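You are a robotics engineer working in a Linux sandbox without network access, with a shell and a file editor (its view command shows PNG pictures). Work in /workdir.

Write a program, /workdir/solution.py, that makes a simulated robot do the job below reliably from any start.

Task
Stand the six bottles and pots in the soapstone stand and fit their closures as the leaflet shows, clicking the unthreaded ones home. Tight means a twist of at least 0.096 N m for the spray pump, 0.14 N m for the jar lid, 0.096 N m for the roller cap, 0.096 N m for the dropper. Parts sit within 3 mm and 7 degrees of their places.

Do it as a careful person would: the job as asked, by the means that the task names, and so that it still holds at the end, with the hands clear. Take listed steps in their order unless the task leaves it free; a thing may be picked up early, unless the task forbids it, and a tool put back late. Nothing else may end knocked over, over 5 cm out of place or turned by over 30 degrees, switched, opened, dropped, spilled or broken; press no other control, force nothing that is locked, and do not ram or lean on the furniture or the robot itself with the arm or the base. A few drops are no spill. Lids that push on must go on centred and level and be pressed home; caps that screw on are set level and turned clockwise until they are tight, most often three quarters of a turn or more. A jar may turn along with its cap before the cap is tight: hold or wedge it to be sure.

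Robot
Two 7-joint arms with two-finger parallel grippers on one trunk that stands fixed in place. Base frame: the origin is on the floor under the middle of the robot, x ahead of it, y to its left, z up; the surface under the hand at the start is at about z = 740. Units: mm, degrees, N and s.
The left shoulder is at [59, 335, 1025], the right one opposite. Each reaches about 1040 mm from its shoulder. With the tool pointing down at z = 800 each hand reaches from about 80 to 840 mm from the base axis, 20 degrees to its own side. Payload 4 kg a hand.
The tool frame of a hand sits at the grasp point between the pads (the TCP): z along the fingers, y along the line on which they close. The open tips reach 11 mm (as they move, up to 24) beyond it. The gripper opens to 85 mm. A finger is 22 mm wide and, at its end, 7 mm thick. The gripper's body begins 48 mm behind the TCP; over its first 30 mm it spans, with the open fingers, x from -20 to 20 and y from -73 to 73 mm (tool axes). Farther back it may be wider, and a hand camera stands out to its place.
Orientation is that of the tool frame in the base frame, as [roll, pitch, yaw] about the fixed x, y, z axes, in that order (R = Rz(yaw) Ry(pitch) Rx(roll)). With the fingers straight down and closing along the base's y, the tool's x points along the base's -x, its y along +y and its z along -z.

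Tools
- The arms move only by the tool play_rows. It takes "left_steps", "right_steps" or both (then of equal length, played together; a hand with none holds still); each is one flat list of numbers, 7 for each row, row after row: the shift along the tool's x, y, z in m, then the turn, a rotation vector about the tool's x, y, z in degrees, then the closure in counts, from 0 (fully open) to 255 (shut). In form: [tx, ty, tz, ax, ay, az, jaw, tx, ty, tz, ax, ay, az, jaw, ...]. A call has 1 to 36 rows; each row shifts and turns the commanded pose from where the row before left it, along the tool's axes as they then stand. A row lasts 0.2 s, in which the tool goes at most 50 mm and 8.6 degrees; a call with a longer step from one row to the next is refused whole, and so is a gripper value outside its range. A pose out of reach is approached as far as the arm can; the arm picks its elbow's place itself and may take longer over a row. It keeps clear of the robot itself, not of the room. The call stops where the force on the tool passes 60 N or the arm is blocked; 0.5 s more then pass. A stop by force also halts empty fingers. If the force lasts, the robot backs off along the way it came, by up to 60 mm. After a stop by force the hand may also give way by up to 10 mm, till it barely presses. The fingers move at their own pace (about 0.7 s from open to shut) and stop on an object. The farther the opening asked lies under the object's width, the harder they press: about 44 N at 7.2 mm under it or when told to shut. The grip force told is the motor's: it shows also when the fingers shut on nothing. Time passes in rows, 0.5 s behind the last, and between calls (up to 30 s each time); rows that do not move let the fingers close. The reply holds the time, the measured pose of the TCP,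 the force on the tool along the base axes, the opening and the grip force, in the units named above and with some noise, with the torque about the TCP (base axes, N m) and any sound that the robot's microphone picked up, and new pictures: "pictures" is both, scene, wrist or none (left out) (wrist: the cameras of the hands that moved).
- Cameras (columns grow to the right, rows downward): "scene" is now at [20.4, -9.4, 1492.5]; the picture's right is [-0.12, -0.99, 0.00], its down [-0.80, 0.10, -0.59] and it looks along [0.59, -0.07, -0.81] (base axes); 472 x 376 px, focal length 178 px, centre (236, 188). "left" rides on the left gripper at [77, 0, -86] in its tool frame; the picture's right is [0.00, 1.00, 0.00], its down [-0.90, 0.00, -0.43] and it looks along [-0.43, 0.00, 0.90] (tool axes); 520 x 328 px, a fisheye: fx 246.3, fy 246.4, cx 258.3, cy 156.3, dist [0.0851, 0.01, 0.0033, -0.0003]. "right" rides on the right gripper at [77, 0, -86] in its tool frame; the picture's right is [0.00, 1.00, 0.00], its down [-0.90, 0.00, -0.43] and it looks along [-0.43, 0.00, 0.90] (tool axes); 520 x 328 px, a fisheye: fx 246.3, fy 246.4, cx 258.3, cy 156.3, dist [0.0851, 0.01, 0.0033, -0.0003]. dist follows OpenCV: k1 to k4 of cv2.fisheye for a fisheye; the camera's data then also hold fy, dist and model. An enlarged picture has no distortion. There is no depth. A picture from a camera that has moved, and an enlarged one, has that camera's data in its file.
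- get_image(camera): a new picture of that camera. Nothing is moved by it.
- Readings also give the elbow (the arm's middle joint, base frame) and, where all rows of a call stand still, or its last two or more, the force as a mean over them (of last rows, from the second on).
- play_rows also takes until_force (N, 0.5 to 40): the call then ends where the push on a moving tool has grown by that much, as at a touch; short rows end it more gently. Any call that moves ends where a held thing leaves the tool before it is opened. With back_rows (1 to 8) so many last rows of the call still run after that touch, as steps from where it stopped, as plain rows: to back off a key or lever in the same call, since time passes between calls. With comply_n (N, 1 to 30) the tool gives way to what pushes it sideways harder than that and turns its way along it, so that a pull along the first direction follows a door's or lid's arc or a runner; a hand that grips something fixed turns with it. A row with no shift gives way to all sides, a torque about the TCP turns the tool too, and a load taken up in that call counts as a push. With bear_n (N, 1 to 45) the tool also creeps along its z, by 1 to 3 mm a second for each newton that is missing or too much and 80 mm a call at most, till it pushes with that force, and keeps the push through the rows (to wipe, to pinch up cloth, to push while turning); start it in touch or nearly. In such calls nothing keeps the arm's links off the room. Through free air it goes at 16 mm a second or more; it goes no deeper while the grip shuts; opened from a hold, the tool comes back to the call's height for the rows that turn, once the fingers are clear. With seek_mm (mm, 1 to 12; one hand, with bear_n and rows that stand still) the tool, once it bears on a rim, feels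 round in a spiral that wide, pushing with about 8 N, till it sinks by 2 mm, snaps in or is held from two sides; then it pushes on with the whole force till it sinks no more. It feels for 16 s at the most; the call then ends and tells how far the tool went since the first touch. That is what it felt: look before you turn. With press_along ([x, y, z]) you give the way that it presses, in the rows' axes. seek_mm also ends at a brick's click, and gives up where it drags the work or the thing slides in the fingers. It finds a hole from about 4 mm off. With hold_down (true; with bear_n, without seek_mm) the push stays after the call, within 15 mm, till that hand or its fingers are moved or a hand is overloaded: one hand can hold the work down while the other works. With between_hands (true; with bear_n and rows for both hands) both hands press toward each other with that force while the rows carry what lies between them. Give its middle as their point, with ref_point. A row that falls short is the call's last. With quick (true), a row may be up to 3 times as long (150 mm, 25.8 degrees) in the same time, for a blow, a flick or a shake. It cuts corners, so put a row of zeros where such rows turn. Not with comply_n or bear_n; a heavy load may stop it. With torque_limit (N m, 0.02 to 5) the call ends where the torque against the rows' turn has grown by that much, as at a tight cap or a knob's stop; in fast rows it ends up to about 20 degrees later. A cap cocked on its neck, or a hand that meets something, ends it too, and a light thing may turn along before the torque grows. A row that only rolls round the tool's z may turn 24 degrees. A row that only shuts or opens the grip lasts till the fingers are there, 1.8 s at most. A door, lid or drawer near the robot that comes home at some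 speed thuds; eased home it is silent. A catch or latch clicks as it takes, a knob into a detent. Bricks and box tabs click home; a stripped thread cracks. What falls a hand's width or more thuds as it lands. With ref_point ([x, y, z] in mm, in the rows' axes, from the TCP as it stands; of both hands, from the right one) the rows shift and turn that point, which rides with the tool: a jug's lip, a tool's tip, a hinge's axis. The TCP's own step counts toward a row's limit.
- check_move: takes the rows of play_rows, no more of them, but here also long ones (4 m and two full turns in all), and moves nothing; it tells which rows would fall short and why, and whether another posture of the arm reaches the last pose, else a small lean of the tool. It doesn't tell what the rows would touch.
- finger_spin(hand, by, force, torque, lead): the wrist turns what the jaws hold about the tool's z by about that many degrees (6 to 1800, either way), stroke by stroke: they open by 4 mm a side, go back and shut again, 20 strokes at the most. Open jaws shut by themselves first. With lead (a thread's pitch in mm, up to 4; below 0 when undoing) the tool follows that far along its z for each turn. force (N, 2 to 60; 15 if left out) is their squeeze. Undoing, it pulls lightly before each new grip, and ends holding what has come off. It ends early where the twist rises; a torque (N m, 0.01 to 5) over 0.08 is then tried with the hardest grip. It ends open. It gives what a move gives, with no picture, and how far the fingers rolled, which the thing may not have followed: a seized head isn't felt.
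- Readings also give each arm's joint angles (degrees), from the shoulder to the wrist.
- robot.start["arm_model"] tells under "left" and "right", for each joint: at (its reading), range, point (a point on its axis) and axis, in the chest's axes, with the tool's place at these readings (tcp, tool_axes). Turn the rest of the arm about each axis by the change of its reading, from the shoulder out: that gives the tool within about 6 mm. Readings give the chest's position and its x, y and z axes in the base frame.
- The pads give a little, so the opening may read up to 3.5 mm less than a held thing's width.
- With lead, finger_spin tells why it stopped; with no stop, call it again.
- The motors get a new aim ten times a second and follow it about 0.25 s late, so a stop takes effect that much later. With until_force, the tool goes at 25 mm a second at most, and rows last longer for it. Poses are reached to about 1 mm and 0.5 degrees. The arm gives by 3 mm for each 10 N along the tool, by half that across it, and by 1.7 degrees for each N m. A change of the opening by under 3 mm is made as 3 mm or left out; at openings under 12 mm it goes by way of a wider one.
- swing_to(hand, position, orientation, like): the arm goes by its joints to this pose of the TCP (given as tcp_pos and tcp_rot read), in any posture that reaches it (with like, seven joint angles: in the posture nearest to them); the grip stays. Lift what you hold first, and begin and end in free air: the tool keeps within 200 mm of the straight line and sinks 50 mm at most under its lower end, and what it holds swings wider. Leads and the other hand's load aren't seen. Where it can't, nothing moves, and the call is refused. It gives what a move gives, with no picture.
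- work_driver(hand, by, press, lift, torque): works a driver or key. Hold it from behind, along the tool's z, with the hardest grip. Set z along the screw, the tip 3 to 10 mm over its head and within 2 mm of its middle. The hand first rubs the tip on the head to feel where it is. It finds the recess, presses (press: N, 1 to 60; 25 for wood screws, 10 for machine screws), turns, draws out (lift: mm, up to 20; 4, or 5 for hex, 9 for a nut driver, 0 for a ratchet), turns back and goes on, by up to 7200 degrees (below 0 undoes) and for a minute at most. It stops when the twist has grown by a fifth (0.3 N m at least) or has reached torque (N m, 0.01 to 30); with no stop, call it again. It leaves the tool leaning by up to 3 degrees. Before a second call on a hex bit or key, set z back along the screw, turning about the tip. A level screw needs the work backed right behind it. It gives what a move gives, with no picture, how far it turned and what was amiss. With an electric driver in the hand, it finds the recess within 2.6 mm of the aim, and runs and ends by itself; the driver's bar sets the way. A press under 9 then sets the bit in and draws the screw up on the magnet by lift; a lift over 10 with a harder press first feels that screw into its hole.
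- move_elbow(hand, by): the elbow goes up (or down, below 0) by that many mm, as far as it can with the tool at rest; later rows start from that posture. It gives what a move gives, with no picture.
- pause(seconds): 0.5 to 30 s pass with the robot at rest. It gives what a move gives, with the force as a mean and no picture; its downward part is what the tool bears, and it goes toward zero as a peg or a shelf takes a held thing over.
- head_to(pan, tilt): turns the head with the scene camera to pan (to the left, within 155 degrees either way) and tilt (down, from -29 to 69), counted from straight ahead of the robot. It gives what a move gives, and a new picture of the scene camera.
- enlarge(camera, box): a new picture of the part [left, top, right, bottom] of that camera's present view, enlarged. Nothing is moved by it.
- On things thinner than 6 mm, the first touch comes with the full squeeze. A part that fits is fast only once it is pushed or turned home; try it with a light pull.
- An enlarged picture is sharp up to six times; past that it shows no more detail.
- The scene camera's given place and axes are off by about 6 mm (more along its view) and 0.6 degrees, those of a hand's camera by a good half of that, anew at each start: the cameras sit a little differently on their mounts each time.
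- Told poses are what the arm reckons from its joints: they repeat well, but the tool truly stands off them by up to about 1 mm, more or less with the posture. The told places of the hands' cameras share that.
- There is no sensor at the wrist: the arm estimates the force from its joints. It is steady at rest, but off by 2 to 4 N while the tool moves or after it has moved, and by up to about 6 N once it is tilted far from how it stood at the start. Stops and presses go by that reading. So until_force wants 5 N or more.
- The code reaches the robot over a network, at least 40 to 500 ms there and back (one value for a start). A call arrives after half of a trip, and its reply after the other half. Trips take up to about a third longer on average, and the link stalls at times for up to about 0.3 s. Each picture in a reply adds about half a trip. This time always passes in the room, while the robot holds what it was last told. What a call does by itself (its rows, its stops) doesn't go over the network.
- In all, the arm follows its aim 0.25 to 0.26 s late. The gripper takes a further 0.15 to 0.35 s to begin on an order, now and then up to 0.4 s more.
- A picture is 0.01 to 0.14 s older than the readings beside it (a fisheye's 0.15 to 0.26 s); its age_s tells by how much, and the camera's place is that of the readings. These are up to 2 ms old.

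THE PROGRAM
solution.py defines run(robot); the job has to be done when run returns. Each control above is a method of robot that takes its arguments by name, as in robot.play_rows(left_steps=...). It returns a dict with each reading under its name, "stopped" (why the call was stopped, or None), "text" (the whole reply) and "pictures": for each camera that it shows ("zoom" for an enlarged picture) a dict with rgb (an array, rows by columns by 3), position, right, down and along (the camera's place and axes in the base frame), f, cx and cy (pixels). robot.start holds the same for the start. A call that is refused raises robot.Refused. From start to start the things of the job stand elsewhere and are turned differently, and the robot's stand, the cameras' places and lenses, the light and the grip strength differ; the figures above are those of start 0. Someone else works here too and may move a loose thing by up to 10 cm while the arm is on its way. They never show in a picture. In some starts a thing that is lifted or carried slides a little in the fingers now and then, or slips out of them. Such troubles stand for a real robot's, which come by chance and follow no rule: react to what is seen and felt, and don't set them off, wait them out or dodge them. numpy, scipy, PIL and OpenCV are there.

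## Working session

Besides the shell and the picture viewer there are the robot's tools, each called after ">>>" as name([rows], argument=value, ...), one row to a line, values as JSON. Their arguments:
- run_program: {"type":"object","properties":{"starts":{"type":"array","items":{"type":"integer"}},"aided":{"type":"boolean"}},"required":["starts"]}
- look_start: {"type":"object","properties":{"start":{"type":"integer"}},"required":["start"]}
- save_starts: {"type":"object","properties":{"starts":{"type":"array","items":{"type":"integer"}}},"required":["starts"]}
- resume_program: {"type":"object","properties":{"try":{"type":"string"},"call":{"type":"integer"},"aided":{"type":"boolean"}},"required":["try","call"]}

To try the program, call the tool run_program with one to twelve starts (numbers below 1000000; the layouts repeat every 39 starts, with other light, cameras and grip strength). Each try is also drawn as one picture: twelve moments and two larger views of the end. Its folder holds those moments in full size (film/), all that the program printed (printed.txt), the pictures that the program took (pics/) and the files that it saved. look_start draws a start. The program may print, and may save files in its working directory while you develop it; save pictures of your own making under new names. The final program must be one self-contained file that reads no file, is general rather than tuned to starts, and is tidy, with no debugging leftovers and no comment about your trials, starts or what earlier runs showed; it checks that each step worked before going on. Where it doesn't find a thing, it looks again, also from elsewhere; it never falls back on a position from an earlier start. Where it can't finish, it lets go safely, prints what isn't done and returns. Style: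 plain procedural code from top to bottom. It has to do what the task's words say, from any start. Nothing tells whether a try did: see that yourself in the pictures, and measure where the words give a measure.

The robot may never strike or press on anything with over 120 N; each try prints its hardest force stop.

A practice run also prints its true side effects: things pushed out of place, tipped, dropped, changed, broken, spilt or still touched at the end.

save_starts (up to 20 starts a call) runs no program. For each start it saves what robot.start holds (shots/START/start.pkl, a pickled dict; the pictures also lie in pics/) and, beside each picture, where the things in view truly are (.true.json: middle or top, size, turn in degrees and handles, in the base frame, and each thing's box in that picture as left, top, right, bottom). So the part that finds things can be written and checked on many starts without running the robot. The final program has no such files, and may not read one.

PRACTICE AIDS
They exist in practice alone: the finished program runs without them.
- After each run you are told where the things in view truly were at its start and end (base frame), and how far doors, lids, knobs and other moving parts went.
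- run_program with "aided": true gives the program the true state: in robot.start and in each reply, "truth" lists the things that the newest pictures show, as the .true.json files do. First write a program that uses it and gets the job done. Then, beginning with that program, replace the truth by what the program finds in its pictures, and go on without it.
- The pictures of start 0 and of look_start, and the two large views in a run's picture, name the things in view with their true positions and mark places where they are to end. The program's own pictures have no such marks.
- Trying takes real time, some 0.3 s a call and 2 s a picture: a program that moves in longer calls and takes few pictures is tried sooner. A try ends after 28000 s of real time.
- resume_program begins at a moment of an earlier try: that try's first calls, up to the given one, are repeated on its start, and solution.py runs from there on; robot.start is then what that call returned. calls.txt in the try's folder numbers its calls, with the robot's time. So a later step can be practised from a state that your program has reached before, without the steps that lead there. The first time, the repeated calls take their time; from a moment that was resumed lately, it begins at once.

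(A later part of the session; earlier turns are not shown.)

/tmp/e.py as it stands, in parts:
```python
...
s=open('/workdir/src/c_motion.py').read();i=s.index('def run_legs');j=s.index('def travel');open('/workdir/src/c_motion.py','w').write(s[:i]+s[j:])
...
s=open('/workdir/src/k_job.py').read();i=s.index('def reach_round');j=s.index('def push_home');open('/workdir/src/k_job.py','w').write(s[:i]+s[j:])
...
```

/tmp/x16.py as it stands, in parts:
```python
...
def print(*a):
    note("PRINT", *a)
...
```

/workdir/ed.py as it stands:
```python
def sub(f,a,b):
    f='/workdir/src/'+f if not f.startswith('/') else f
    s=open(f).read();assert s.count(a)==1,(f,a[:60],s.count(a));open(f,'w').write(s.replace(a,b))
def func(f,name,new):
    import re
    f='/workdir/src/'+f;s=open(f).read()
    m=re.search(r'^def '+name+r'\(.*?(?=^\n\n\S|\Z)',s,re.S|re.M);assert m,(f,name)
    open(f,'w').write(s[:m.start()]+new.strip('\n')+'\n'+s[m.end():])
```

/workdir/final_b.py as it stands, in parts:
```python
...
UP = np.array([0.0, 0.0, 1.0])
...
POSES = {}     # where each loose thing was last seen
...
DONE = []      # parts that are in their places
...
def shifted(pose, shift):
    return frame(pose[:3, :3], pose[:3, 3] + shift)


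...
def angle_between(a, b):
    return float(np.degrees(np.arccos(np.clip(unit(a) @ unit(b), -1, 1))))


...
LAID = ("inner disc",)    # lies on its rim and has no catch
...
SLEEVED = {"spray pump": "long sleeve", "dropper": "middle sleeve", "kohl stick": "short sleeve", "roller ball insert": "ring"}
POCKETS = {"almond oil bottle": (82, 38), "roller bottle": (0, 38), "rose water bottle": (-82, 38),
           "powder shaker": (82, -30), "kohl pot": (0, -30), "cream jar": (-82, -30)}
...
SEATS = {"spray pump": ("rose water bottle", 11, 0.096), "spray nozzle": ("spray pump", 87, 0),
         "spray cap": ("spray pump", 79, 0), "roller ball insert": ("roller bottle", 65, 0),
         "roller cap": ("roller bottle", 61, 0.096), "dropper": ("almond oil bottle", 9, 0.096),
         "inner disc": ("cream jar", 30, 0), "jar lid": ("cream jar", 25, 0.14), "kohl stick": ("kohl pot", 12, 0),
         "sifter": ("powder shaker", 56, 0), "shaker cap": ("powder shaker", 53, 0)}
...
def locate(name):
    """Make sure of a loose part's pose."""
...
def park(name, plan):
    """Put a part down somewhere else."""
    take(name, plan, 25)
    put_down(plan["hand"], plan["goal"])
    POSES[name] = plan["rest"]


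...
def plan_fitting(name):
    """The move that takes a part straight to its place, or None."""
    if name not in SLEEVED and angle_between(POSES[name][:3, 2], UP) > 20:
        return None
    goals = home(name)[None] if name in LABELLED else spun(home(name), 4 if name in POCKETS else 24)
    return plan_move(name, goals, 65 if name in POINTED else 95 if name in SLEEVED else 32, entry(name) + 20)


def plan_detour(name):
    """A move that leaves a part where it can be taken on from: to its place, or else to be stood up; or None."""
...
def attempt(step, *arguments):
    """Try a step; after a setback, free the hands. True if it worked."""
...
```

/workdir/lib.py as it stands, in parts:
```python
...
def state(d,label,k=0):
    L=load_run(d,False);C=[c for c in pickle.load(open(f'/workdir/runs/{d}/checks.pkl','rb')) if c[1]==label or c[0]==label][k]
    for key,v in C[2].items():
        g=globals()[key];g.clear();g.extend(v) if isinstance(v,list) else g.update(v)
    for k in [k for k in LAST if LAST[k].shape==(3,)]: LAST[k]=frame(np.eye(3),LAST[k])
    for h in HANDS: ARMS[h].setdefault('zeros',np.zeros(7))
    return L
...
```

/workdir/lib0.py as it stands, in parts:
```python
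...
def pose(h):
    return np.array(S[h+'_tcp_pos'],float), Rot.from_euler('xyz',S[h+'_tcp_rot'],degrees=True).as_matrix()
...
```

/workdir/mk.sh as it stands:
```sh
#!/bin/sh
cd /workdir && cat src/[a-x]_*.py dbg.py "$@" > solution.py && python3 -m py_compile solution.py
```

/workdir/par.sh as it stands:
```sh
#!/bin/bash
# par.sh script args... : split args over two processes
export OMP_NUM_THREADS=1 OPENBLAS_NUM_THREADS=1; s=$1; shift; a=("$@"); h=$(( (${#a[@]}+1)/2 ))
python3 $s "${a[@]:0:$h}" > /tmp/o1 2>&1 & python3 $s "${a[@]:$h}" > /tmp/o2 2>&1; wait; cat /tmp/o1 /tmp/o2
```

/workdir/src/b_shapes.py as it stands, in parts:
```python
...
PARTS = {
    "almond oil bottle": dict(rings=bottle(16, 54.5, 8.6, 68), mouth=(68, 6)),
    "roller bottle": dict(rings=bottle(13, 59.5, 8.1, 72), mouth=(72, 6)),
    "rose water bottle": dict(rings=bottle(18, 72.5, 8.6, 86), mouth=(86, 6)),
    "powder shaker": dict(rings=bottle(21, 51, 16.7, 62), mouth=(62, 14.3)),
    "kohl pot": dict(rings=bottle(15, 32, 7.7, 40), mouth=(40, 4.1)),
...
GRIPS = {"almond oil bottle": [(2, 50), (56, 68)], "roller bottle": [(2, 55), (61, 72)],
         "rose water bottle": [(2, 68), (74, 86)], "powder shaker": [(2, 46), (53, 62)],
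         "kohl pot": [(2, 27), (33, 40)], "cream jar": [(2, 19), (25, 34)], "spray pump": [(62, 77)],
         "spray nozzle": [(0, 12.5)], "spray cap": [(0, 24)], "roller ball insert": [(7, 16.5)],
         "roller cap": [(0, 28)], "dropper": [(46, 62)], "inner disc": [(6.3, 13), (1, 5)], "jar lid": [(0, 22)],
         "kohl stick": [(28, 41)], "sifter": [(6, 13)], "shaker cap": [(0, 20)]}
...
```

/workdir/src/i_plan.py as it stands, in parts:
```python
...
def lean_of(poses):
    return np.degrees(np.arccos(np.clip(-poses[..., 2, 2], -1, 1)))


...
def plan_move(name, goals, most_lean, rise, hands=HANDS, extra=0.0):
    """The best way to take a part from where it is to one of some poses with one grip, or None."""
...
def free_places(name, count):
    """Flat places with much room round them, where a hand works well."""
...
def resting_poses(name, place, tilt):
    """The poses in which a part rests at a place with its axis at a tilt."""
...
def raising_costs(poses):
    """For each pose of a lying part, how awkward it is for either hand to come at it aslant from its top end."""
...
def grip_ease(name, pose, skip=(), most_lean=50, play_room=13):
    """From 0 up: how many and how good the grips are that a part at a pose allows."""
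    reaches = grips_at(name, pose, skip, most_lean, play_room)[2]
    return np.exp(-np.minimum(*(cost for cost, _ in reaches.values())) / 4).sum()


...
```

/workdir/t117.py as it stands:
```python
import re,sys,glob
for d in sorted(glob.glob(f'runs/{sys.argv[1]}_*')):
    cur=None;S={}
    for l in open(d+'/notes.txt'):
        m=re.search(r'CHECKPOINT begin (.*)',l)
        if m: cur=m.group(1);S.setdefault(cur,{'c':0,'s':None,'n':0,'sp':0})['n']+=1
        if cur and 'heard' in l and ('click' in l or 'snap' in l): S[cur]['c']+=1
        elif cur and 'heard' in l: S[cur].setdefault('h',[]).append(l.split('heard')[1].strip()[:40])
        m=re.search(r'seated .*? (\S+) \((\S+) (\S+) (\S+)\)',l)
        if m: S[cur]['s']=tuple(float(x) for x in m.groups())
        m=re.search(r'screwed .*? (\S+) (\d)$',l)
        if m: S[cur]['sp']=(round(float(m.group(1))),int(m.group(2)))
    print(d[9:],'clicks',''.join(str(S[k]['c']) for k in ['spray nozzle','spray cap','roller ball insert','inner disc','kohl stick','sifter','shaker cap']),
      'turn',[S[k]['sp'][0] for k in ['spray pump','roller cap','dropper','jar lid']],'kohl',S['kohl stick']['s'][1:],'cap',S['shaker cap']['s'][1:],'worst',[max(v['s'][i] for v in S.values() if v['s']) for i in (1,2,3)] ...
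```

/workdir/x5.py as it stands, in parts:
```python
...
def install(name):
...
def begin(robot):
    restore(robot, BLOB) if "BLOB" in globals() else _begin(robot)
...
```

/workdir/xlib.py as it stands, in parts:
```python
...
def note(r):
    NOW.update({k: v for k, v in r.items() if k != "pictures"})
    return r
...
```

```bash
cd /workdir && sed -i "s/\[S\[k\]\['sp'\]\[0\] for k in \['spray pump','roller cap','dropper','jar lid'\]\]/[S[k]['sp'][0] for k in ['spray pump','roller cap','dropper','jar lid'] if k in S]/" t117.py && python3 t117.py 050 2>&1| tail -5; sed -n 1,168p src/i_plan.py; grep -n "inner disc\|\"sifter\"\|\"jar lid\"\|\"shaker cap\"" src/*.py | cut -c1-200
```

```text
start1048 clicks 1110111 turn [724, 725, 725] kohl (0.16, -0.34, 0.25) cap (0.5, -0.37, 0.18) worst [0.56, 0.62, 1.0] [('inner disc', [': thud'])]
start1049 clicks 1110111 turn [724, 731, 725, 454] kohl (0.31, -0.23, 0.47) cap (0.16, -0.2, 0.19) worst [1.38, 0.6, 1.12] []
start1050 clicks 1110111 turn [724, 724, 731, 444] kohl (0.07, -0.22, 0.43) cap (0.28, -0.11, 0.23) worst [0.77, 0.85, 0.88] []
start1051 clicks 1110111 turn [724, 724, 724, 450] kohl (0.42, -0.12, 1.17) cap (0.17, -0.24, 0.39) worst [1.01, 0.59, 1.17] []
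start1052 clicks 1110111 turn [724, 724, 724, 454] kohl (0.18, -0.13, 0.51) cap (0.36, -0.23, 0.35) worst [1.03, 1.05, 1.47] []


# ---- Planning grips, moves and pushes ----

def roll_of(name, pose):
    """45 degrees for a square part that lies on one of its corners, else 0."""
    return 45 if PARTS[name]["square"] and np.abs(pose[2, :2]).min() > 0.42 else 0


def grip_table(name, roll, pinching=False):
    """Tool poses in a part's frame that grip it soundly, or also just pinch an end, with its width there and a cost for each.

    A square part is gripped by its flats, or by its corners if it is rolled onto one."""
    shape, rolled = PARTS[name], frame(turn(UP * roll), [0, 0, 0])
    if (roll, pinching) not in shape:
        table, slants = [], (10, 20, 30, 40, 50, 60, 75, 90, 105, 118, 132, 150)
        for rank, (low, high) in enumerate(GRIPS[name]):
            axis = np.linspace(low, high, 40)[:, None] * UP
            size = 2 * np.interp(axis[:, 2] * 0.999 + 0.001 * high, *shape["rings"][:, :2].T).max()
            flat = np.interp((low + high) / 2, shape["rings"][:, 0], shape["rings"][:, 1] - shape["rings"][:, 2])
            size, flat = (size + 0.75 * flat, 0) if roll else (size, flat)
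            depths = sorted({4.3 - 0.6 * flat, 4.3, 5.5, 8, 11, 15})
            tip, hand = tip_reach(size), np.array([prism(*box) for box in gripper_boxes(size + 1)])
            for tilt in (0, 180, *[side * slant for slant in slants for side in (1, -1)]):
                rotation = turn([0, tilt, 0]) @ np.diag([1.0, -1, -1])
                ends = np.array([[11, 0, tip], [-11, 0, tip]]) @ rotation.T
                span = (low - 11 * (tilt % 180 > 0), high - 4) if abs(tilt) <= 90 else (low + 4, high + 11)
                levels = [*np.linspace(*span, int(np.clip((span[1] - span[0]) / 2, 2, 10)))]
                levels += [span[1] - more if abs(tilt) <= 90 else span[0] + more for more in (1, 2, 3.5, 5) if pinching]
                for level, beyond in itertools.product(levels, depths if tilt % 180 else (11,)):
                    side, short = -1 if tilt >= 0 else 1, max(0, 4.3 - beyond)
                    foot = ends[:, 2].min() if abs(tilt) <= 90 else ends[:, 2].max()
                    pose = frame(rotation, [side * (beyond - (side * ends[:, 0]).max()), 0, level - foot])
                    x, _, z = placed(inverse(pose), axis - [side * short, 0, 0]).T
                    margin = np.minimum(np.minimum(11 - np.abs(x), tip - z), z - tip + 36)
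                    hold = np.clip(margin / 2.5, 0, 1).mean() * (high - low)
                    if hold < min(2 if pinching else 4, 0.4 * (high - low)):
                        continue
                    gaps = prism_distance(placed(inverse(rolled @ pose), shape["skin"]), hand).min(axis=1)
                    if gaps[:6].min() > 0 and gaps[6:].min() > 1.5:
                        lever = np.linalg.norm(axis[margin > 0].mean(axis=0) - shape["middle"])
                        cost = 4 * max(0, 1 - hold / 16) + max(0, 7 - margin.max()) / 3 + lever / 40 + short / 2 + 1.5 * rank
                        table.append((rolled @ pose, size, cost))
        spins = [frame(turn(UP * spin), [0, 0, 0]) for spin in (range(0, 360, 90) if shape["square"] else [0])]
        table = [(spin @ pose, size, cost) for pose, size, cost in table for spin in spins]
        shape[roll, pinching] = [np.array(column) for column in zip(*table)]
    return shape[roll, pinching]


def spun(pose, count):
    """A pose turned about its own axis in equal steps, beginning with its y axis level."""
    first = np.degrees(np.arctan2(pose[2, 1], pose[2, 0])) if count > 4 and abs(pose[2, 2]) < 0.99 else 0
    return np.array([pose @ frame(turn(UP * (first + 360 * k / count)), [0, 0, 0]) for k in range(count)])


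def backed(pose, distance):
    return pose @ frame(np.eye(3), [0, 0, -distance])


def lean_of(poses):
    return np.degrees(np.arccos(np.clip(-poses[..., 2, 2], -1, 1)))


def room_costs(poses, sizes, skip, most_lean, play_room, slack=0.0):
    """What it costs for the hand to stand at each pose, open by play_room, and to come and go along its fingers."""
    cost = np.where((lean_of(poses) <= most_lean) & (np.abs(poses[:, 2, 1]) < 0.72), (lean_of(poses) / 40) ** 2, np.inf)
    for snag in SNAGS:
        alike = np.abs(np.einsum("nij,ij->nj", poses[:, :3, 1:3], snag[:3, 1:3])).min(axis=1) > 0.9
        cost += 8 * (alike & (np.linalg.norm(poses[:, :3, 3] - snag[:3, 3], axis=1) < 20))
    grounds = ["table", "stand", *ROOM["boards"]]
    things = obstacles(skip=[*skip, *grounds, *TOWEL["rounds"]])
    ground = obstacles(skip=[name for name in [*POSES, *ROOM["fixtures"]] if name not in grounds])
    walls = np.array([ROOM["fixtures"][name] for name in ("back wall", "left wall", "trunk")])
    for size in np.unique(sizes):
        wide = size + play_room
        for prisms, opening, back, least, ample, weight in (
                (ground, size, 0, 1.2, 2.5, 0.5), (ground, wide, 0, 1.2, 2.5, 0.5), (things, wide, 0, 1.5, 8, 3),
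                (things, size - 1.5, 1.5, 0.6, 2, 0.5), (things, wide, 22, 2, 8, 3), (things, wide, BACK, 4, 12, 3),
                (walls, wide, BACK, 15, 20, 0.5), (towel_rounds(), wide, 0, -25, 5, 1.5)):
            todo = np.nonzero(np.isfinite(cost) & (sizes == size))[0]
            if len(todo):
                gap = nearest(backed(poses[todo], back), hand_points(opening), prisms, ample).min(axis=1)
                cost[todo] += np.where(gap < least - slack, np.inf, weight * (1 - gap / ample) + 2 * (gap < least))
    return cost


def reach_costs(hand, poses, cost, rise=0.0):
    """The costs with what the arm's posture adds to them, and the postures."""
    joints, cost, prisms = np.zeros((len(poses), 7)), cost.copy(), obstacles(hand)
    todo = np.nonzero(np.isfinite(cost))[0]
    if len(todo):
        keys = np.c_[poses[todo, :3, :3].reshape(-1, 9) * 20, poses[todo, :3, 3] / 25].round()
        _, first, same = np.unique(keys, axis=0, return_index=True, return_inverse=True)
        samples = poses[todo[first]]
        found, price = best_postures(hand, samples, angles(hand), prisms)
        samples[:, 2, 3] += rise
        price = np.maximum(price, best_postures(hand, samples, angles(hand), prisms)[1]) if rise else price
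        joints[todo], cost[todo] = found[same.ravel()], cost[todo] + price[same.ravel()]
    return cost, joints


def way_in(hand, pose, near, stops):
    """Joint angles at each of some stops that the arm can pass in straight lines from a pose on, or None."""
    joints, cost = (row[0] for row in best_postures(hand, [pose], near, obstacles(hand)))
    passed = []
    for start, end in zip([pose, *stops], stops):
        path = follow(hand, joints, start, end) if np.isfinite(cost) else None
        if path is None:
            return None
        joints = path[-1]
        passed.append((end, joints))
    return passed


def checked(name, plan, pick_near, put_near, rise):
    """A plan with its postures, if the arm has a free way to the part and on with it to the goal; else None."""
    hand, pick, put = plan["hand"], plan["start"] @ plan["grip"], plan["goal"] @ plan["grip"]
    picking = way_in(hand, pick, pick_near, [shifted(pick, UP * lift_height(plan["start"])), pick, backed(pick, BACK)])
    putting = picking and way_in(hand, put, put_near, [backed(put, BACK), put, shifted(put, rise * UP)])
    empty, laden = hand_clusters(plan["size"] + plan["play"]), hand_clusters(plan["size"], (name, inverse(plan["grip"])))
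    if putting and free_way(hand, (tool(hand), angles(hand)), picking[-1], empty, obstacles(hand)) \
            and free_way(hand, picking[0], putting[-1], laden, obstacles(hand, [name])):
        return dict(plan, posture=picking[-1][1], over=putting[-1][1])
    return None


def lift_height(pose):
    """How far a part at a pose has to rise to be off what it rests on and out of whatever it is in."""
    around = [part for part in [*SLEEVES, *DONE] if part in POSES and np.linalg.norm(POSES[part][:2, 3] - pose[:2, 3]) < 8]
    return max([25] + [POSES[part][2, 3] + PARTS[part]["height"] + 12 - pose[2, 3] for part in around if pose[2, 2] > 0.9])


def plan_move(name, goals, most_lean, rise, hands=HANDS, extra=0.0):
    """The best way to take a part from where it is to one of some poses with one grip, or None."""
    grips, sizes, grip_cost = grip_table(name, roll_of(name, POSES[name]))
    starts = POSES[name][None] if PARTS[name]["square"] else spun(POSES[name], 24)
    ends = [poses[:, None] @ grips for poses in (starts, goals)]
    usable = (lean_of(ends[0]) <= 65).any(axis=0) & (lean_of(ends[1]) <= most_lean).any(axis=0)
    if not usable.any():
        return None
    grips, sizes, grip_cost = grips[usable], sizes[usable], grip_cost[usable]
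    picks, puts = (poses[:, usable].reshape(-1, 4, 4) for poses in ends)
    for play_room in (13, 7):
        pick_room = room_costs(picks, np.tile(sizes, len(starts)), [name], 65, play_room)
        possible = np.tile(np.isfinite(pick_room).reshape(len(starts), -1).any(axis=0), len(goals))
        put_room = np.full(len(puts), np.inf)
        put_room[possible] = room_costs(puts[possible], np.tile(sizes, len(goals))[possible], [name], most_lean, 8)
        options = []
        for hand in hands:
            pick_cost, pick_joints = reach_costs(hand, picks, pick_room)
            if not np.isfinite(pick_cost).any():
                continue
            put_cost, put_joints = reach_costs(hand, puts, put_room + (lean_of(puts) / 40) ** 2, rise)
            pick_cost = pick_cost.reshape(len(starts), -1)
            put_cost = put_cost.reshape(len(goals), -1) + np.reshape(extra, (-1, 1))
            total = grip_cost + pick_cost.min(axis=0) + put_cost.min(axis=0)
            for k in np.argsort(total)[:12]:
                start, goal = pick_cost[:, k].argmin(), put_cost[:, k].argmin()
                options.append((total[k], hand, k, start, goal,
                                pick_joints[start * len(grips) + k], put_joints[goal * len(grips) + k]))
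        for cost, hand, k, start, goal, pick_near, put_near in sorted(options, key=lambda option: option[0]):
            if not np.isfinite(cost):
                break
            plan = checked(name, {"cost": cost, "hand": hand, "grip": grips[k], "size": sizes[k], "play": play_room,
                                  "firm": name in POCKETS and grip_cost[k] > 2, "start": starts[start], "goal": goals[goal]},
                           pick_near, put_near, rise)
            if plan:
                return plan
src/b_shapes.py:33:    "inner disc": dict(rings=lathed((0, 17), (3, 18), (3, 20.5), (5, 20.5), (5, 5.8), (13, 5.8), (14, 5))),
src/b_shapes.py:34:    "jar lid": dict(rings=lathed((0, 25), (22, 25), (24, 23.3)), mouth=(0, 22.5)),
src/b_shapes.py:37:    "sifter": dict(rings=lathed((0, 13), (1.5, 14), (6, 14), (6, 17), (13, 17), (14, 16.2))),
src/b_shapes.py:38:    "shaker cap": dict(rings=lathed((0, 21), (20, 21), (22, 19.4)), mouth=(0, 18)),
src/b_shapes.py:55:           "inner disc": (-0.22, -0.15, -0.36, -0.27, 0.06), "jar lid": GOLD, "kohl stick": GOLD, "sifter": WHITE,
src/b_shapes.py:56:           "shaker cap": (0.42, -0.3, 0.75, -0.9, 0.09), "label": (0.03, -0.08, 0.14, -0.22, 0.07),
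src/b_shapes.py:62:LAID = ("inner disc",)    # lies on its rim and has no catch
src/b_shapes.py:72:         "roller cap": [(0, 28)], "dropper": [(46, 62)], "inner disc": [(6.3, 13), (1, 5)], "jar lid": [(0, 22)],
src/b_shapes.py:73:         "kohl stick": [(28, 41)], "sifter": [(6, 13)], "shaker cap": [(0, 20)]}
src/b_shapes.py:78:         "inner disc": ("cream jar", 30, 0), "jar lid": ("cream jar", 25, 0.14), "kohl stick": ("kohl pot", 12, 0),
src/b_shapes.py:79:         "sifter": ("powder shaker", 56, 0), "shaker cap": ("powder shaker", 53, 0)}
```

```bash
cd /workdir && python3 - <<'E'
from lib import *
for n in GRIPS: s=PARTS[n];print(n,s['radius'],s['height'],np.round(s['rests']),s['middle'])
E
grep -n "rests" src/b_shapes.py; ls -t t1*.py | head -30 | xargs grep -l "plan_detour"; cat res.sh
```

```text
almond oil bottle 16.0 68.0 [180.   0.  90.] [ 0.    0.   29.28]
roller bottle 13.0 72.0 [180.   0.  90.] [ 0.    0.   32.26]
rose water bottle 18.0 86.0 [180.   0.  90.] [ 0.    0.   37.72]
powder shaker 21.0 62.0 [180.   0.  90.] [ 0.    0.   29.12]
kohl pot 15.0 40.0 [180.   0.  90.] [ 0.    0.   16.99]
cream jar 24.0 34.0 [180.   0.  90.] [ 0.    0.   16.16]
spray pump 13.0 94.0 [90.] [ 0.   0.  71.1]
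spray nozzle 7.5 14.0 [180.   0.  90.] [0.   0.   6.88]
spray cap 13.0 26.0 [180.   0.  90.] [ 0.    0.   12.88]
roller ball insert 8.5 21.0 [100.   0.  63.] [ 0.    0.   10.25]
roller cap 11.8 30.0 [180.   0.  90.] [ 0.   0.  14.9]
dropper 12.4 90.0 [180.  90.] [ 0.   0.  57.3]
inner disc 20.5 14.0 [180.   0.] [0.   0.   3.68]
jar lid 25.0 24.0 [180.   0.  90.] [ 0.    0.   11.94]
kohl stick 7.2 55.0 [90.] [ 0.    0.   35.58]
sifter 17.0 14.0 [180.   0.  90.] [0.   0.   7.66]
shaker cap 21.0 22.0 [180.   0.  90.] [ 0.    0.   10.93]
171:    shape["rests"] = [float(np.degrees(np.arctan2(run[1], run[0]))) for at, run in zip(hull, np.roll(hull, -1, axis=0) - hull)
#!/bin/bash
# res.sh RUN LABEL xfile : build solution.py with the checkpoint state embedded
cd /workdir && python3 - "$1" "$2" <<'PY'
import pickle,sys,base64
C=[c for c in pickle.load(open(f'runs/{sys.argv[1]}/checks.pkl','rb')) if c[1]==sys.argv[2] or str(c[0])==sys.argv[2]][0]
open('/tmp/blob.py','w').write(f'\nBLOB = {base64.b64encode(pickle.dumps(C[2]))!r}\n');print('n',C[0],C[1])
PY
./mk.sh /tmp/blob.py $3
```

```bash
cd /workdir && cat > e117.py <<'E'
from ed import *
func('i_plan.py','parkings','''
def parkings(name, lying):
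    """Moves that leave a part in the open, upright or lying; a squat or flat one may be let go aslant, to tip by itself."""
    shape = PARTS[name]
    tilt = min(shape["rests"], key=lambda rest: abs(rest - 90)) if lying else 0
    squat = 0.35 < shape["radius"] / shape["height"] < 0.7 and not shape["square"] and name not in SLEEVED
    slants = (0, 50, 60, 70) if name in LAID else (0, 20) if squat else (0,)
    if (abs(tilt - 90) > 15 if lying else name in SLEEVED) or not grip_ease(name, POSES[name], (), 65, 7):
        return
    for slant, place in itertools.product(slants, free_places(name, 6)):
        goals, rests = resting_poses(name, place, tilt + slant), resting_poses(name, place, tilt)
        plan = plan_move(name, goals, 60, 25, extra=raising_costs(goals) if lying else 0)
        if plan:
            yield dict(plan, rest=max(rests, key=lambda pose: np.sum(pose[:3, :3] * plan["goal"][:3, :3])))
''')
E
python3 e117.py; cat > t122.py <<'E'
from lib import *
def describe(p):
    g=p['grip'];return f"{p['hand'][0]} c{p['cost']:.0f} w{p['size']:.0f} {lean_of(p['start']@g):.0f}>{lean_of(p['goal']@g):.0f} t{angle_between(p['goal'][:3,2],UP):.0f}"
def chain(name):
    out=[]
    for hop in range(4):
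        p=plan_fitting(name)
        if p: return out+['FIT '+describe(p)]
        p=plan_detour(name)
        if not p: return out+['NONE ease %.2f'%grip_ease(name,POSES[name],(),65,7)]
        out.append(describe(p));POSES[name]=shifted(p['rest'],-0.7*UP)
    return out
order=[*POCKETS,*SEATS]
if __name__=='__main__':
  for i in sys.argv[1:]:
    name=order[int(i)]
    for tilt in [t for t in PARTS[name]['rests'] if t>91 or 10<t<80]+([155] if name=='inner disc' else []):
        for place in ([540,-230,740],[620,260,750]):
            state('050_start1048','begin '+name)
            for o in [o for o in GRIPS if o in POSES and o not in DONE and np.linalg.norm(POSES[o][:3,3]-place)<130]: del POSES[o]
            POSES[name]=np.eye(4);POSES[name]=resting_poses(name,np.array(place,float),tilt)[5]
            t=time.time();print(name,round(tilt),place,chain(name),f'{time.time()-t:.0f}s',flush=True)
E
timeout 570 ./par.sh t122.py 12 13 15 16 7 8 9 10 11 0 1 2 3 4 5
```

```text
inner disc 180 [540, -230, 740] ['r c18 w41 62>58 t60', 'FIT r c6 w12 0>0 t0'] 5s
inner disc 180 [620, 260, 750] ['r c16 w41 62>58 t60', 'FIT l c7 w12 0>0 t0'] 5s
inner disc 155 [540, -230, 740] ['r c16 w41 37>58 t60', 'FIT r c6 w12 0>0 t0'] 6s
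inner disc 155 [620, 260, 750] ['NONE ease 14.69'] 7s
Traceback (most recent call last):
  File "/workdir/t122.py", line 19, in <module>
    state('050_start1048','begin '+name)
    ~~~~~^^^^^^^^^^^^^^^^^^^^^^^^^^^^^^^
  File "/workdir/lib.py", line 58, in state
    L=load_run(d,False);C=[c for c in pickle.load(open(f'/workdir/runs/{d}/checks.pkl','rb')) if c[1]==label or c[0]==label][k]
                          ~~~~~~~~~~~~~~~~~~~~~~~~~~~~~~~~~~~~~~~~~~~~~~~~~~~~~~~~~~~~~~~~~~~~~~~~~~~~~~~~~~~~~~~~~~~~~~~~~~^^^
IndexError: list index out of range
dropper 180 [540, -230, 740] ['r c6 w25 62>28 t90', 'FIT r c11 w25 40>50 t0'] 7s
dropper 180 [620, 260, 750] ['l c7 w25 62>28 t90', 'FIT l c16 w25 21>75 t0'] 6s
almond oil bottle 180 [540, -230, 740] ['r c6 w32 62>28 t90', 'r c6 w32 50>40 t0', 'FIT r c1 w32 10>10 t0'] 8s
almond oil bottle 180 [620, 260, 750] ['l c7 w32 48>42 t90', 'l c7 w32 30>60 t0', 'FIT l c2 w32 10>10 t0'] 5s
roller bottle 180 [540, -230, 740] ['r c6 w26 62>28 t90', 'r c6 w26 50>40 t0', 'FIT r c1 w26 10>10 t0'] 7s
roller bottle 180 [620, 260, 750] ['l c7 w26 48>42 t90', 'l c8 w26 30>60 t0', 'FIT l c1 w26 0>0 t0'] 6s
rose water bottle 180 [540, -230, 740] ['r c6 w36 62>28 t90', 'r c6 w36 50>40 t0', 'FIT r c2 w36 0>0 t0'] 11s
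rose water bottle 180 [620, 260, 750] ['r c7 w36 62>28 t90', 'l c11 w36 30>60 t0', 'FIT r c1 w36 0>0 t0'] 66s
powder shaker 180 [540, -230, 740] ['r c6 w42 62>28 t90', 'r c5 w42 60>30 t0', 'FIT r c1 w42 0>0 t0'] 11s
powder shaker 180 [620, 260, 750] ['l c7 w42 48>42 t90', 'l c7 w42 30>60 t0', 'FIT l c3 w42 20>20 t0'] 6s
kohl pot 180 [540, -230, 740] ['r c6 w30 62>28 t90', 'r c5 w30 60>30 t0', 'FIT r c3 w30 0>0 t0'] 6s
kohl pot 180 [620, 260, 750] ['l c7 w30 48>42 t90', 'l c10 w30 30>60 t0', 'FIT l c4 w30 10>10 t0'] 4s
cream jar 180 [540, -230, 740] ['r c6 w48 62>28 t90', 'r c6 w48 50>40 t0', 'FIT r c5 w42 0>0 t0'] 6s
cream jar 180 [620, 260, 750] ['l c7 w48 48>42 t90', 'l c10 w48 30>60 t0', 'FIT l c6 w42 10>10 t0'] 5s
```

```bash
cd /workdir && cat > e118.py <<'E'
from ed import *
sub('i_plan.py','key=lambda rest: abs(rest - 90)) if lying','key=lambda rest: abs(rest - 95)) if lying')
sub('i_plan.py','if (abs(tilt - 90) > 15 if lying else name in SLEEVED) or not grip_ease','if name in SLEEVED and not lying or not grip_ease')
E
python3 e118.py; sed -i "s/050_start1048/050_start1045/" t122.py; sed -i 's/\[540,-230,740\]/[540,-250,740]/' t122.py; timeout 570 ./par.sh t122.py 12 13 15 16 7 8 9 10; grep -n "CHECKPOINT begin inner disc" runs/050_start1048/notes.txt; cat > /tmp/t.py <<'E'
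_due6 = is_due
def is_due(name):
    return name == "inner disc" and _due6(name)
CAP = 2
E
cat x5.py /tmp/t.py > /tmp/x.py; ./res.sh 050_start1048 1262 /tmp/x.py
```

```text
inner disc 180 [540, -250, 740] ['r c13 w41 62>48 t70', 'FIT r c6 w12 0>0 t0'] 5s
inner disc 180 [620, 260, 750] ['r c16 w41 62>58 t60', 'FIT l c8 w12 0>0 t0'] 3s
inner disc 155 [540, -250, 740] ['r c16 w41 46>48 t70', 'FIT r c6 w12 0>0 t0'] 5s
inner disc 155 [620, 260, 750] ['l c9 w41 25>0 t180', 'r c16 w41 62>58 t60', 'FIT l c8 w12 0>0 t0'] 11s
jar lid 180 [540, -250, 740] ['r c6 w50 48>42 t90', 'r c5 w50 50>40 t0', 'FIT r c1 w50 0>0 t0'] 13s
jar lid 180 [620, 260, 750] ['l c6 w50 62>28 t90', 'l c7 w50 33>60 t0', 'FIT l c3 w50 10>10 t0'] 9s
sifter 180 [540, -250, 740] ['r c10 w34 48>42 t90', 'r c8 w34 50>40 t0', 'FIT r c5 w34 0>0 t0'] 7s
sifter 180 [620, 260, 750] ['r c10 w34 48>42 t90', 'l c8 w34 40>50 t0', 'FIT r c6 w34 10>10 t0'] 10s
shaker cap 180 [540, -250, 740] ['r c6 w42 48>42 t90', 'r c6 w42 50>40 t0', 'FIT r c1 w42 0>0 t0'] 12s
shaker cap 180 [620, 260, 750] ['l c6 w42 62>28 t90', 'l c8 w42 33>60 t0', 'FIT l c3 w42 10>10 t0'] 8s
spray nozzle 180 [540, -250, 740] ['r c8 w15 48>22 t110', 'r c8 w15 40>30 t20', 'FIT r c4 w15 0>0 t0'] 21s
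spray nozzle 180 [620, 260, 750] ['l c7 w15 62>8 t110', 'l c10 w15 15>55 t20', 'FIT l c5 w15 0>0 t0'] 19s
spray cap 180 [540, -250, 740] ['r c6 w26 62>28 t90', 'r c6 w26 50>40 t0', 'FIT r c1 w26 0>0 t0'] 11s
spray cap 180 [620, 260, 750] ['l c6 w26 62>28 t90', 'l c8 w26 30>60 t0', 'FIT l c2 w26 0>0 t0'] 8s
roller ball insert 100 [540, -250, 740] ['NONE ease 0.68'] 6s
roller ball insert 100 [620, 260, 750] ['l c5 w17 5>5 t100', 'FIT r c13 w17 50>50 t0'] 3s
roller ball insert 63 [540, -250, 740] ['FIT r c8 w17 33>30 t0'] 1s
roller ball insert 63 [620, 260, 750] ['FIT l c9 w17 35>30 t0'] 1s
roller cap 180 [540, -250, 740] ['r c7 w24 62>28 t90', 'r c6 w24 60>30 t0', 'FIT r c1 w24 0>0 t0'] 12s
roller cap 180 [620, 260, 750] ['l c7 w24 62>28 t90', 'l c9 w24 30>60 t0', 'FIT l c2 w24 10>10 t0'] 9s
316:1228 2239s v286 CHECKPOINT begin inner disc
327:1262 2293s v295 CHECKPOINT begin inner disc
369:1797 3064s v513 CHECKPOINT begin inner disc
404:2256 3739s v708 CHECKPOINT begin inner disc
443:2718 4451s v904 CHECKPOINT begin inner disc
551:3365 5416s v1137 CHECKPOINT begin inner disc
n 1262 begin inner disc
```

>>> resume_program(try="050_start1048", call=1262)

```text
start 1048: the program ran to its end; ended at 2383 s after 112 calls; force stops 0; side effects: none; picture: runs/051_start1048/film.png
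truly, at the start (base frame, mm): soapstone stand middle [574.0, -95.0, 751.0], turned -8.0 degrees; rose water bottle middle [804.0, 191.0, 758.0], turned 17.0 degrees; roller bottle middle [554.0, 371.0, 753.0], turned -64.0 degrees; almond oil bottle middle [563.0, -508.0, 784.0], turned -86.0 degrees; cream jar middle [674.0, 328.0, 765.0], turned 88.0 degrees; kohl pot middle [665.0, -378.0, 770.0], turned 36.0 degrees; powder shaker middle [435.0, -502.0, 771.0], turned -78.0 degrees; inner disc middle [648.0, 188.0, 757.0], turned 124.0 degrees; spray pump middle [627.0, 248.0, 762.0], turned -78.0 degrees; spray nozzle middle [599.0, 170.0, 757.0], turned -94.0 degrees; spray cap middle [738.0, -6.0, 753.0], turned -176.0 degrees; jar lid middle [571.0, 82.0, 762.0], turned 56.0 degrees; roller ball insert middle [419.0, 315.0, 748.0], turned 65.0 degrees; roller cap middle [464.0, 203.0, 762.0], turned 63.0 degrees; dropper middle [616.0, -460.0, 763.0], turned 159.0 degrees; sifter middle [471.0, -415.0, 757.0], turned -74.0 degrees
truly, at the end (base frame, mm): soapstone stand middle [574.0, -95.0, 751.0], turned -8.0 degrees; rose water bottle middle [341.0, -284.0, 758.0], turned -147.0 degrees; roller bottle middle [579.0, -59.0, 786.0], turned -8.0 degrees; almond oil bottle middle [659.0, -70.0, 784.0], turned -7.0 degrees; cream jar middle [489.0, -114.0, 767.0], turned -98.0 degrees; kohl pot middle [570.0, -126.0, 770.0], turned -8.0 degrees; powder shaker middle [650.0, -138.0, 781.0], turned -8.0 degrees; inner disc middle [489.0, -114.0, 787.0], turned 172.0 degrees; spray pump middle [557.0, -77.0, 776.0], turned -16.0 degrees; spray nozzle middle [495.0, -47.0, 757.0], turned -87.0 degrees; spray cap middle [495.0, -50.0, 763.0], turned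 -127.0 degrees; jar lid middle [571.0, 82.0, 762.0], turned 56.0 degrees; roller ball insert middle [579.0, -59.0, 826.0], turned 119.0 degrees; roller cap middle [579.0, -59.0, 826.0], turned -53.0 degrees; dropper middle [659.0, -70.0, 804.0], turned -121.0 degrees; sifter middle [471.0, -415.0, 757.0], turned -74.0 degrees
not done: ['jar lid', 'kohl stick', 'sifter', 'shaker cap'] 13 261
```

```bash
cd /workdir; cp final_b.py solution.py; cut -c1-170 runs/051_start1048/notes.txt | grep -v "  press"; ls runs/051_start1048/pics | head -5; ls runs/051_start1048/film; head -5 runs/051_start1048/calls.txt | cut -c1-200
```

```text
0 2227s v0 CHECKPOINT begin inner disc
12 2242s v4 inspect inner disc 0.15 <[490.6 -99.3 779.8] t63.9> (-0.48 0.15)
27 2258s v9 hunt inner disc None <[531.2 -67.5 763.6] t0.0> ()
43 2280s v13 inspect inner disc 0.77 <[531.2 -67.2 763.7] t0.0> (0.77 0.77)
43 2280s v13 plan inner disc r c11.7 w12 pl13 pick10 put10 tipz8 None
50 2296s v14 last look inner disc 0.58 [-0.14 -0.24  0.12] [0.   0.14 0.  ]
51 2300s v14 arrive [ 0.68 -0.29  0.44] [ 0.2   0.1  -0.15]
52 2301s v14 grip inner disc 11.60 12.10 48.50 (0.40 1.70 -1.50)
55 2303s v15 hold inner disc 0.54 0.54 [0.02 0.   0.12] [-0.01  0.08  0.  ] 12.10
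60 2314s v16 hold inner disc 0.52 0.52 [0.38 0.21 0.11] [ 0.02  0.21 -0.  ] 12.10
60 2314s v16 seat inner disc (0.66 0.46) [ 0.27 -0.02  0.  ] [ 0.02  0.01 -0.  ]
62 2319s v16 down [ 0.92 -0.69  0.68] [-0.6  0.2  0.3] 12.10 False
62 2319s v16 CHECKPOINT down inner disc
73 2332s v16 pressed [ 1.27 -0.17 -1.32] [1.8 1.7 5.6] 12.10 False
85 2344s v19   stack [0.46 0.06 0.  ]
85 2344s v19 seated inner disc 0.73 (0.11 0.56 0.27) 
85 2344s v19 upright inner disc right 0.00 0 [27. 34. -0. 95.  0. 51. 13.]
111 2379s v22   stack [ 0.13  0.02 -0.  ]
111 2379s v22 seated inner disc 0.76 (0.15 0.78 0.46) 
112 2383s v22 PRINT Not done: jar lid, kohl stick, sifter, shaker cap.
1328_zoom.json
1328_zoom.png
1331_zoom.json
1331_zoom.png
1334_zoom.json
00_0s.png
01_62s.png
02_119s.png
03_222s.png
04_352s.png
05_567s.png
06_870s.png
07_1071s.png
08_1322s.png
09_1631s.png
10_2013s.png
11_2383s.png
1 6.2 s swing_to
2 15.2 s swing_to
3 16.3 s head_to
4 16.5 s enlarge
5 16.6 s enlarge
```

View /workdir/runs/051_start1048/film.png

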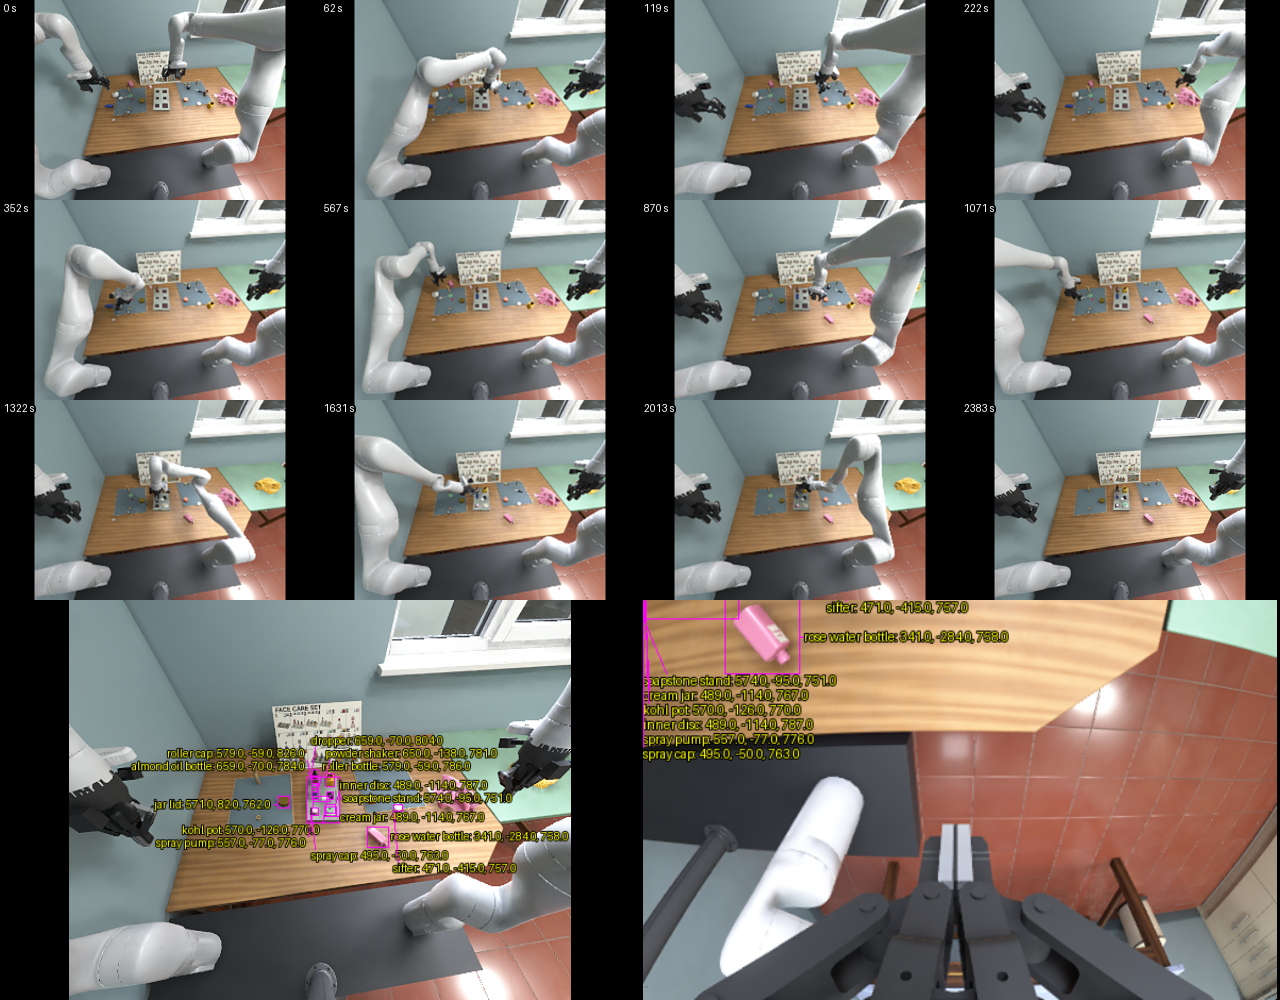

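```bash
cd /workdir && cat > t123.py <<'E'
from t122 import *
state('050_start1045','begin almond oil bottle');name='inner disc'
for slant,place in itertools.product((125,115,105),free_places(name,2)):
    p=plan_move(name,resting_poses(name,place,slant),75,25);print(slant,place,p and describe(p))
E
python3 t123.py; cat > /tmp/t.py <<'E'
def _run(robot):
    begin(robot)
    name = "inner disc"
    install("cream jar")
    for trial in range(3):
        locate(name)
        for slant, place in itertools.product((125, 115, 105), free_places(name, 5)[trial:]):
            plan = plan_move(name, resting_poses(name, place, slant), 75, 25)
            if plan: break
        note("TEST turn over", describe(plan))
        park(name, dict(plan, rest=resting_poses(name, place, 180)[0]))
        if trial == 2: break
        for hop in range(3):
            locate(name)
            if POSES[name][2, 2] > 0.9: break
            plan = plan_detour(name)
            note("TEST detour", plan and describe(plan))
            attempt(park, name, plan)
    attempt(install, name)
E
cat x5.py /tmp/t.py > /tmp/x.py; ./res.sh 050_start1045 "begin almond oil bottle" /tmp/x.py
```

```text
125 [609.04 180.08 750.06] None
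125 [414.04 195.08 740.  ] None
115 [609.04 180.08 750.06] r c13 w12 60>55 t115
115 [414.04 195.08 740.  ] r c13 w12 60>55 t115
105 [609.04 180.08 750.06] r c10 w12 60>45 t105
105 [414.04 195.08 740.  ] r c10 w12 60>45 t105
n 157 begin almond oil bottle
```

>>> resume_program(try="050_start1045", call=157)

```text
start 1045: the program crashed; ended at 319 s after 63 calls; force stops 0; side effects: none; picture: runs/052_start1045/film.png
truly, at the start (base frame, mm): soapstone stand middle [524.0, -114.0, 751.0], turned 1.0 degrees; rose water bottle middle [743.0, 140.0, 793.0], turned 19.0 degrees; roller bottle middle [498.0, 381.0, 753.0], turned -127.0 degrees; almond oil bottle middle [665.0, -456.0, 784.0], turned 51.0 degrees; cream jar middle [618.0, 285.0, 767.0], turned -117.0 degrees; kohl pot middle [706.0, -340.0, 770.0], turned 86.0 degrees; powder shaker middle [548.0, -370.0, 781.0], turned 118.0 degrees; inner disc middle [604.0, 206.0, 757.0], turned -64.0 degrees; spray pump middle [741.0, 234.0, 762.0], turned -68.0 degrees; spray nozzle middle [674.0, 117.0, 757.0], turned -99.0 degrees; spray cap middle [731.0, -78.0, 753.0], turned 150.0 degrees; jar lid middle [603.0, 70.0, 762.0], turned -131.0 degrees; roller ball insert middle [495.0, 133.0, 758.0], turned 74.0 degrees; roller cap middle [439.0, 293.0, 752.0], turned 112.0 degrees; dropper middle [595.0, -480.0, 763.0], turned 169.0 degrees; sifter middle [422.0, -477.0, 747.0], turned 43.0 degrees
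truly, at the end (base frame, mm): soapstone stand middle [524.0, -114.0, 751.0], turned 1.0 degrees; rose water bottle middle [743.0, 140.0, 793.0], turned 19.0 degrees; roller bottle middle [498.0, 381.0, 753.0], turned -127.0 degrees; almond oil bottle middle [665.0, -456.0, 784.0], turned 51.0 degrees; cream jar middle [442.0, -147.0, 767.0], turned -179.0 degrees; kohl pot middle [706.0, -340.0, 770.0], turned 86.0 degrees; powder shaker middle [548.0, -370.0, 781.0], turned 118.0 degrees; inner disc middle [604.0, 206.0, 757.0], turned -64.0 degrees; spray pump middle [741.0, 234.0, 762.0], turned -68.0 degrees; spray nozzle middle [674.0, 117.0, 757.0], turned -100.0 degrees; spray cap middle [731.0, -78.0, 753.0], turned 150.0 degrees; jar lid middle [603.0, 70.0, 762.0], turned -131.0 degrees; roller ball insert middle [494.0, 132.0, 758.0], turned 90.0 degrees; roller cap middle [439.0, 293.0, 752.0], turned 112.0 degrees; dropper middle [595.0, -480.0, 763.0], turned 169.0 degrees; shaker cap middle [473.0, -341.0, 761.0], turned -78.0 degrees
Traceback (most recent call last):
  File "solution.py", line 2891, in run
    _run(robot)
    ~~~~^^^^^^^
  File "solution.py", line 2916, in _run
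    park(name, dict(plan, rest=resting_poses(name, place, 180)[0]))
    ~~~~^^^^^^^^^^^^^^^^^^^^^^^^^^^^^^^^^^^^^^^^^^^^^^^^^^^^^^^^^^^
  File "solution.py", line 2372, in park
    take(name, plan, 25)
    ~~~~^^^^^^^^^^^^^^^^
  File "solution.py", line 2360, in take
    pick(name, plan)
    ~~~~^^^^^^^^^^^^
  File "solution.py", line 2270, in pick
    reach_round(hand, name, pose @ grip)
    ~~~~~~~~~~~^^^^^^^^^^^^^^^^^^^^^^^^^
  File "solution.py", line 2252, in reach_round
    raise Setback(f"the fingers met something on the way to the {name}")
<run_path>.Setback: the fingers met something on the way to the inner disc
```

```bash
cd /workdir; cp final_b.py solution.py; cut -c1-170 runs/052_start1045/notes.txt | grep -v "  press\|arrive\|last look" | sed -n '10,200p'
```

```text
42 277s v10 seated cream jar 0.69 (0.62 -0.80 0.18) -0.08
54 291s v14 inspect inner disc 0.83 <[604.2 206.1 751.1] t0.1> (0.83 0.83)
54 291s v14 TEST turn over r c13.1 w12 pl13 pick60 put55 tipz10
```

```bash
cd /workdir && tail -7 runs/052_start1045/trace.txt | cut -c1-330; tail -2 runs/052_start1045/notes.txt; grep -n "^def feel" -A32 src/c_motion.py
```

```text
55 300.5 swin l  [ 249.9  324.9 1119.6] F[ 2.2 -1.2  0.3] w50.7/50 g0.0 J[  2. -10.   1. 102.  -0.  97.  -1.]  
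56 302.1 play r  [ 280.2 -539.3 1079.8] F[-2.3 -0.3 -0.6] w24.9/25 g0.1 J[-35.   5.   3.  96.   6.  87.  37.]  
57 307.0 swin r  [ 661.4 -391.   908.2] F[ 0.   0.3 -1.3] w24.9/25 g0.0 J[ -0.  31.   2. 100.  20.  21.  12.]  
58 311.1 swin r  [575.  156.1 795.6] F[-0.3 -1.1  0.6] w24.9/25 g0.1 J[ 33.  58.  -2. 103.  33. -43. -10.]  
61 315.8 play r {'until_force': 9} [594.5 189.4 778. ] F[-1.5 -0.6  1.5] w24.9/25 g0.1 J[ 34.  62.  -3.  95.  33. -40. -11.]  stopped in row 12 (right hand): the force on the tool changed by as much as was asked; the commanded pose now lies on the row's line, as far along as the tool got
62 316.6 play r  [594.7 189.2 778. ] F[-1.4 -0.4  1.1] w24.9/25 g0.0 J[ 34.  62.  -3.  95.  33. -40. -11.]  
63 319.4 play r {'until_force': 20} [576.4 156.6 796.3] F[ 0.3  1.  -0.9] w24.9/25 g0.0 J[ 32.  58.  -2. 103.  33. -44.  -9.]  
54 291s v14 TEST turn over r c13.1 w12 pl13 pick60 put55 tipz10
60 312s v15 last look inner disc 0.72 [0.1  0.49 0.25] [-0.02 -0.17 -0.  ]
161:def feel(hand, goal, force, step=4.0):
162-    """Go straight toward a goal until something is touched; returns how far short of it the hand is left, at ease."""
163-    way = unit((goal - tool(hand))[:3, 3])
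164-    stopped = play(hand, rows_between(tool(hand), goal, step, 2), until_force=force)["stopped"]
165-    short = float(way @ (goal - tool(hand))[:3, 3])
166-    if not stopped and short > 1.5:
167-        play(hand, [[*-way @ tool(hand)[:3, :3] * short / 2, 0, 0, 0]] * 2)
168-    return short
169-
170-
171-def set_jaws(hand, opening):
172-    JAWS[hand] = opening
173-    return play(hand, [np.zeros(6)])
174-
175-
176-def swing(hand, joints, goal):
177-    """Go by the joints, in pieces so short that the robot takes them and the arm keeps to the way that was checked."""
178-    start, done = angles(hand), 0.0
179-    longest = [36] * 6 + [75] if hand in HELD else [70] * 6 + [360]
180-    piece = 1 / (int((np.abs(joints - start) / longest).max()) + 1)
181-    while done < 0.999:
182-        like = start + (done + piece) * (joints - start)
183-        pose = goal if done + piece > 0.999 else tool_poses(hand, like[None])[0]
184-        told = inverse(trued(hand, like)) @ pose
185-        try:
186-            reply = call("swing_to", hand=hand, position=told[:3, 3].tolist(), like=like.tolist(),
187-                         orientation=Rotation.from_matrix(told[:3, :3]).as_euler("xyz", True).tolist())
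188-        except Setback:
189-            note("REFUSED", angles(hand), like, list(HELD))
190-            if piece * np.abs(joints - start).max() < 6:
191-                raise
192-            piece /= 2
193-            continue
```

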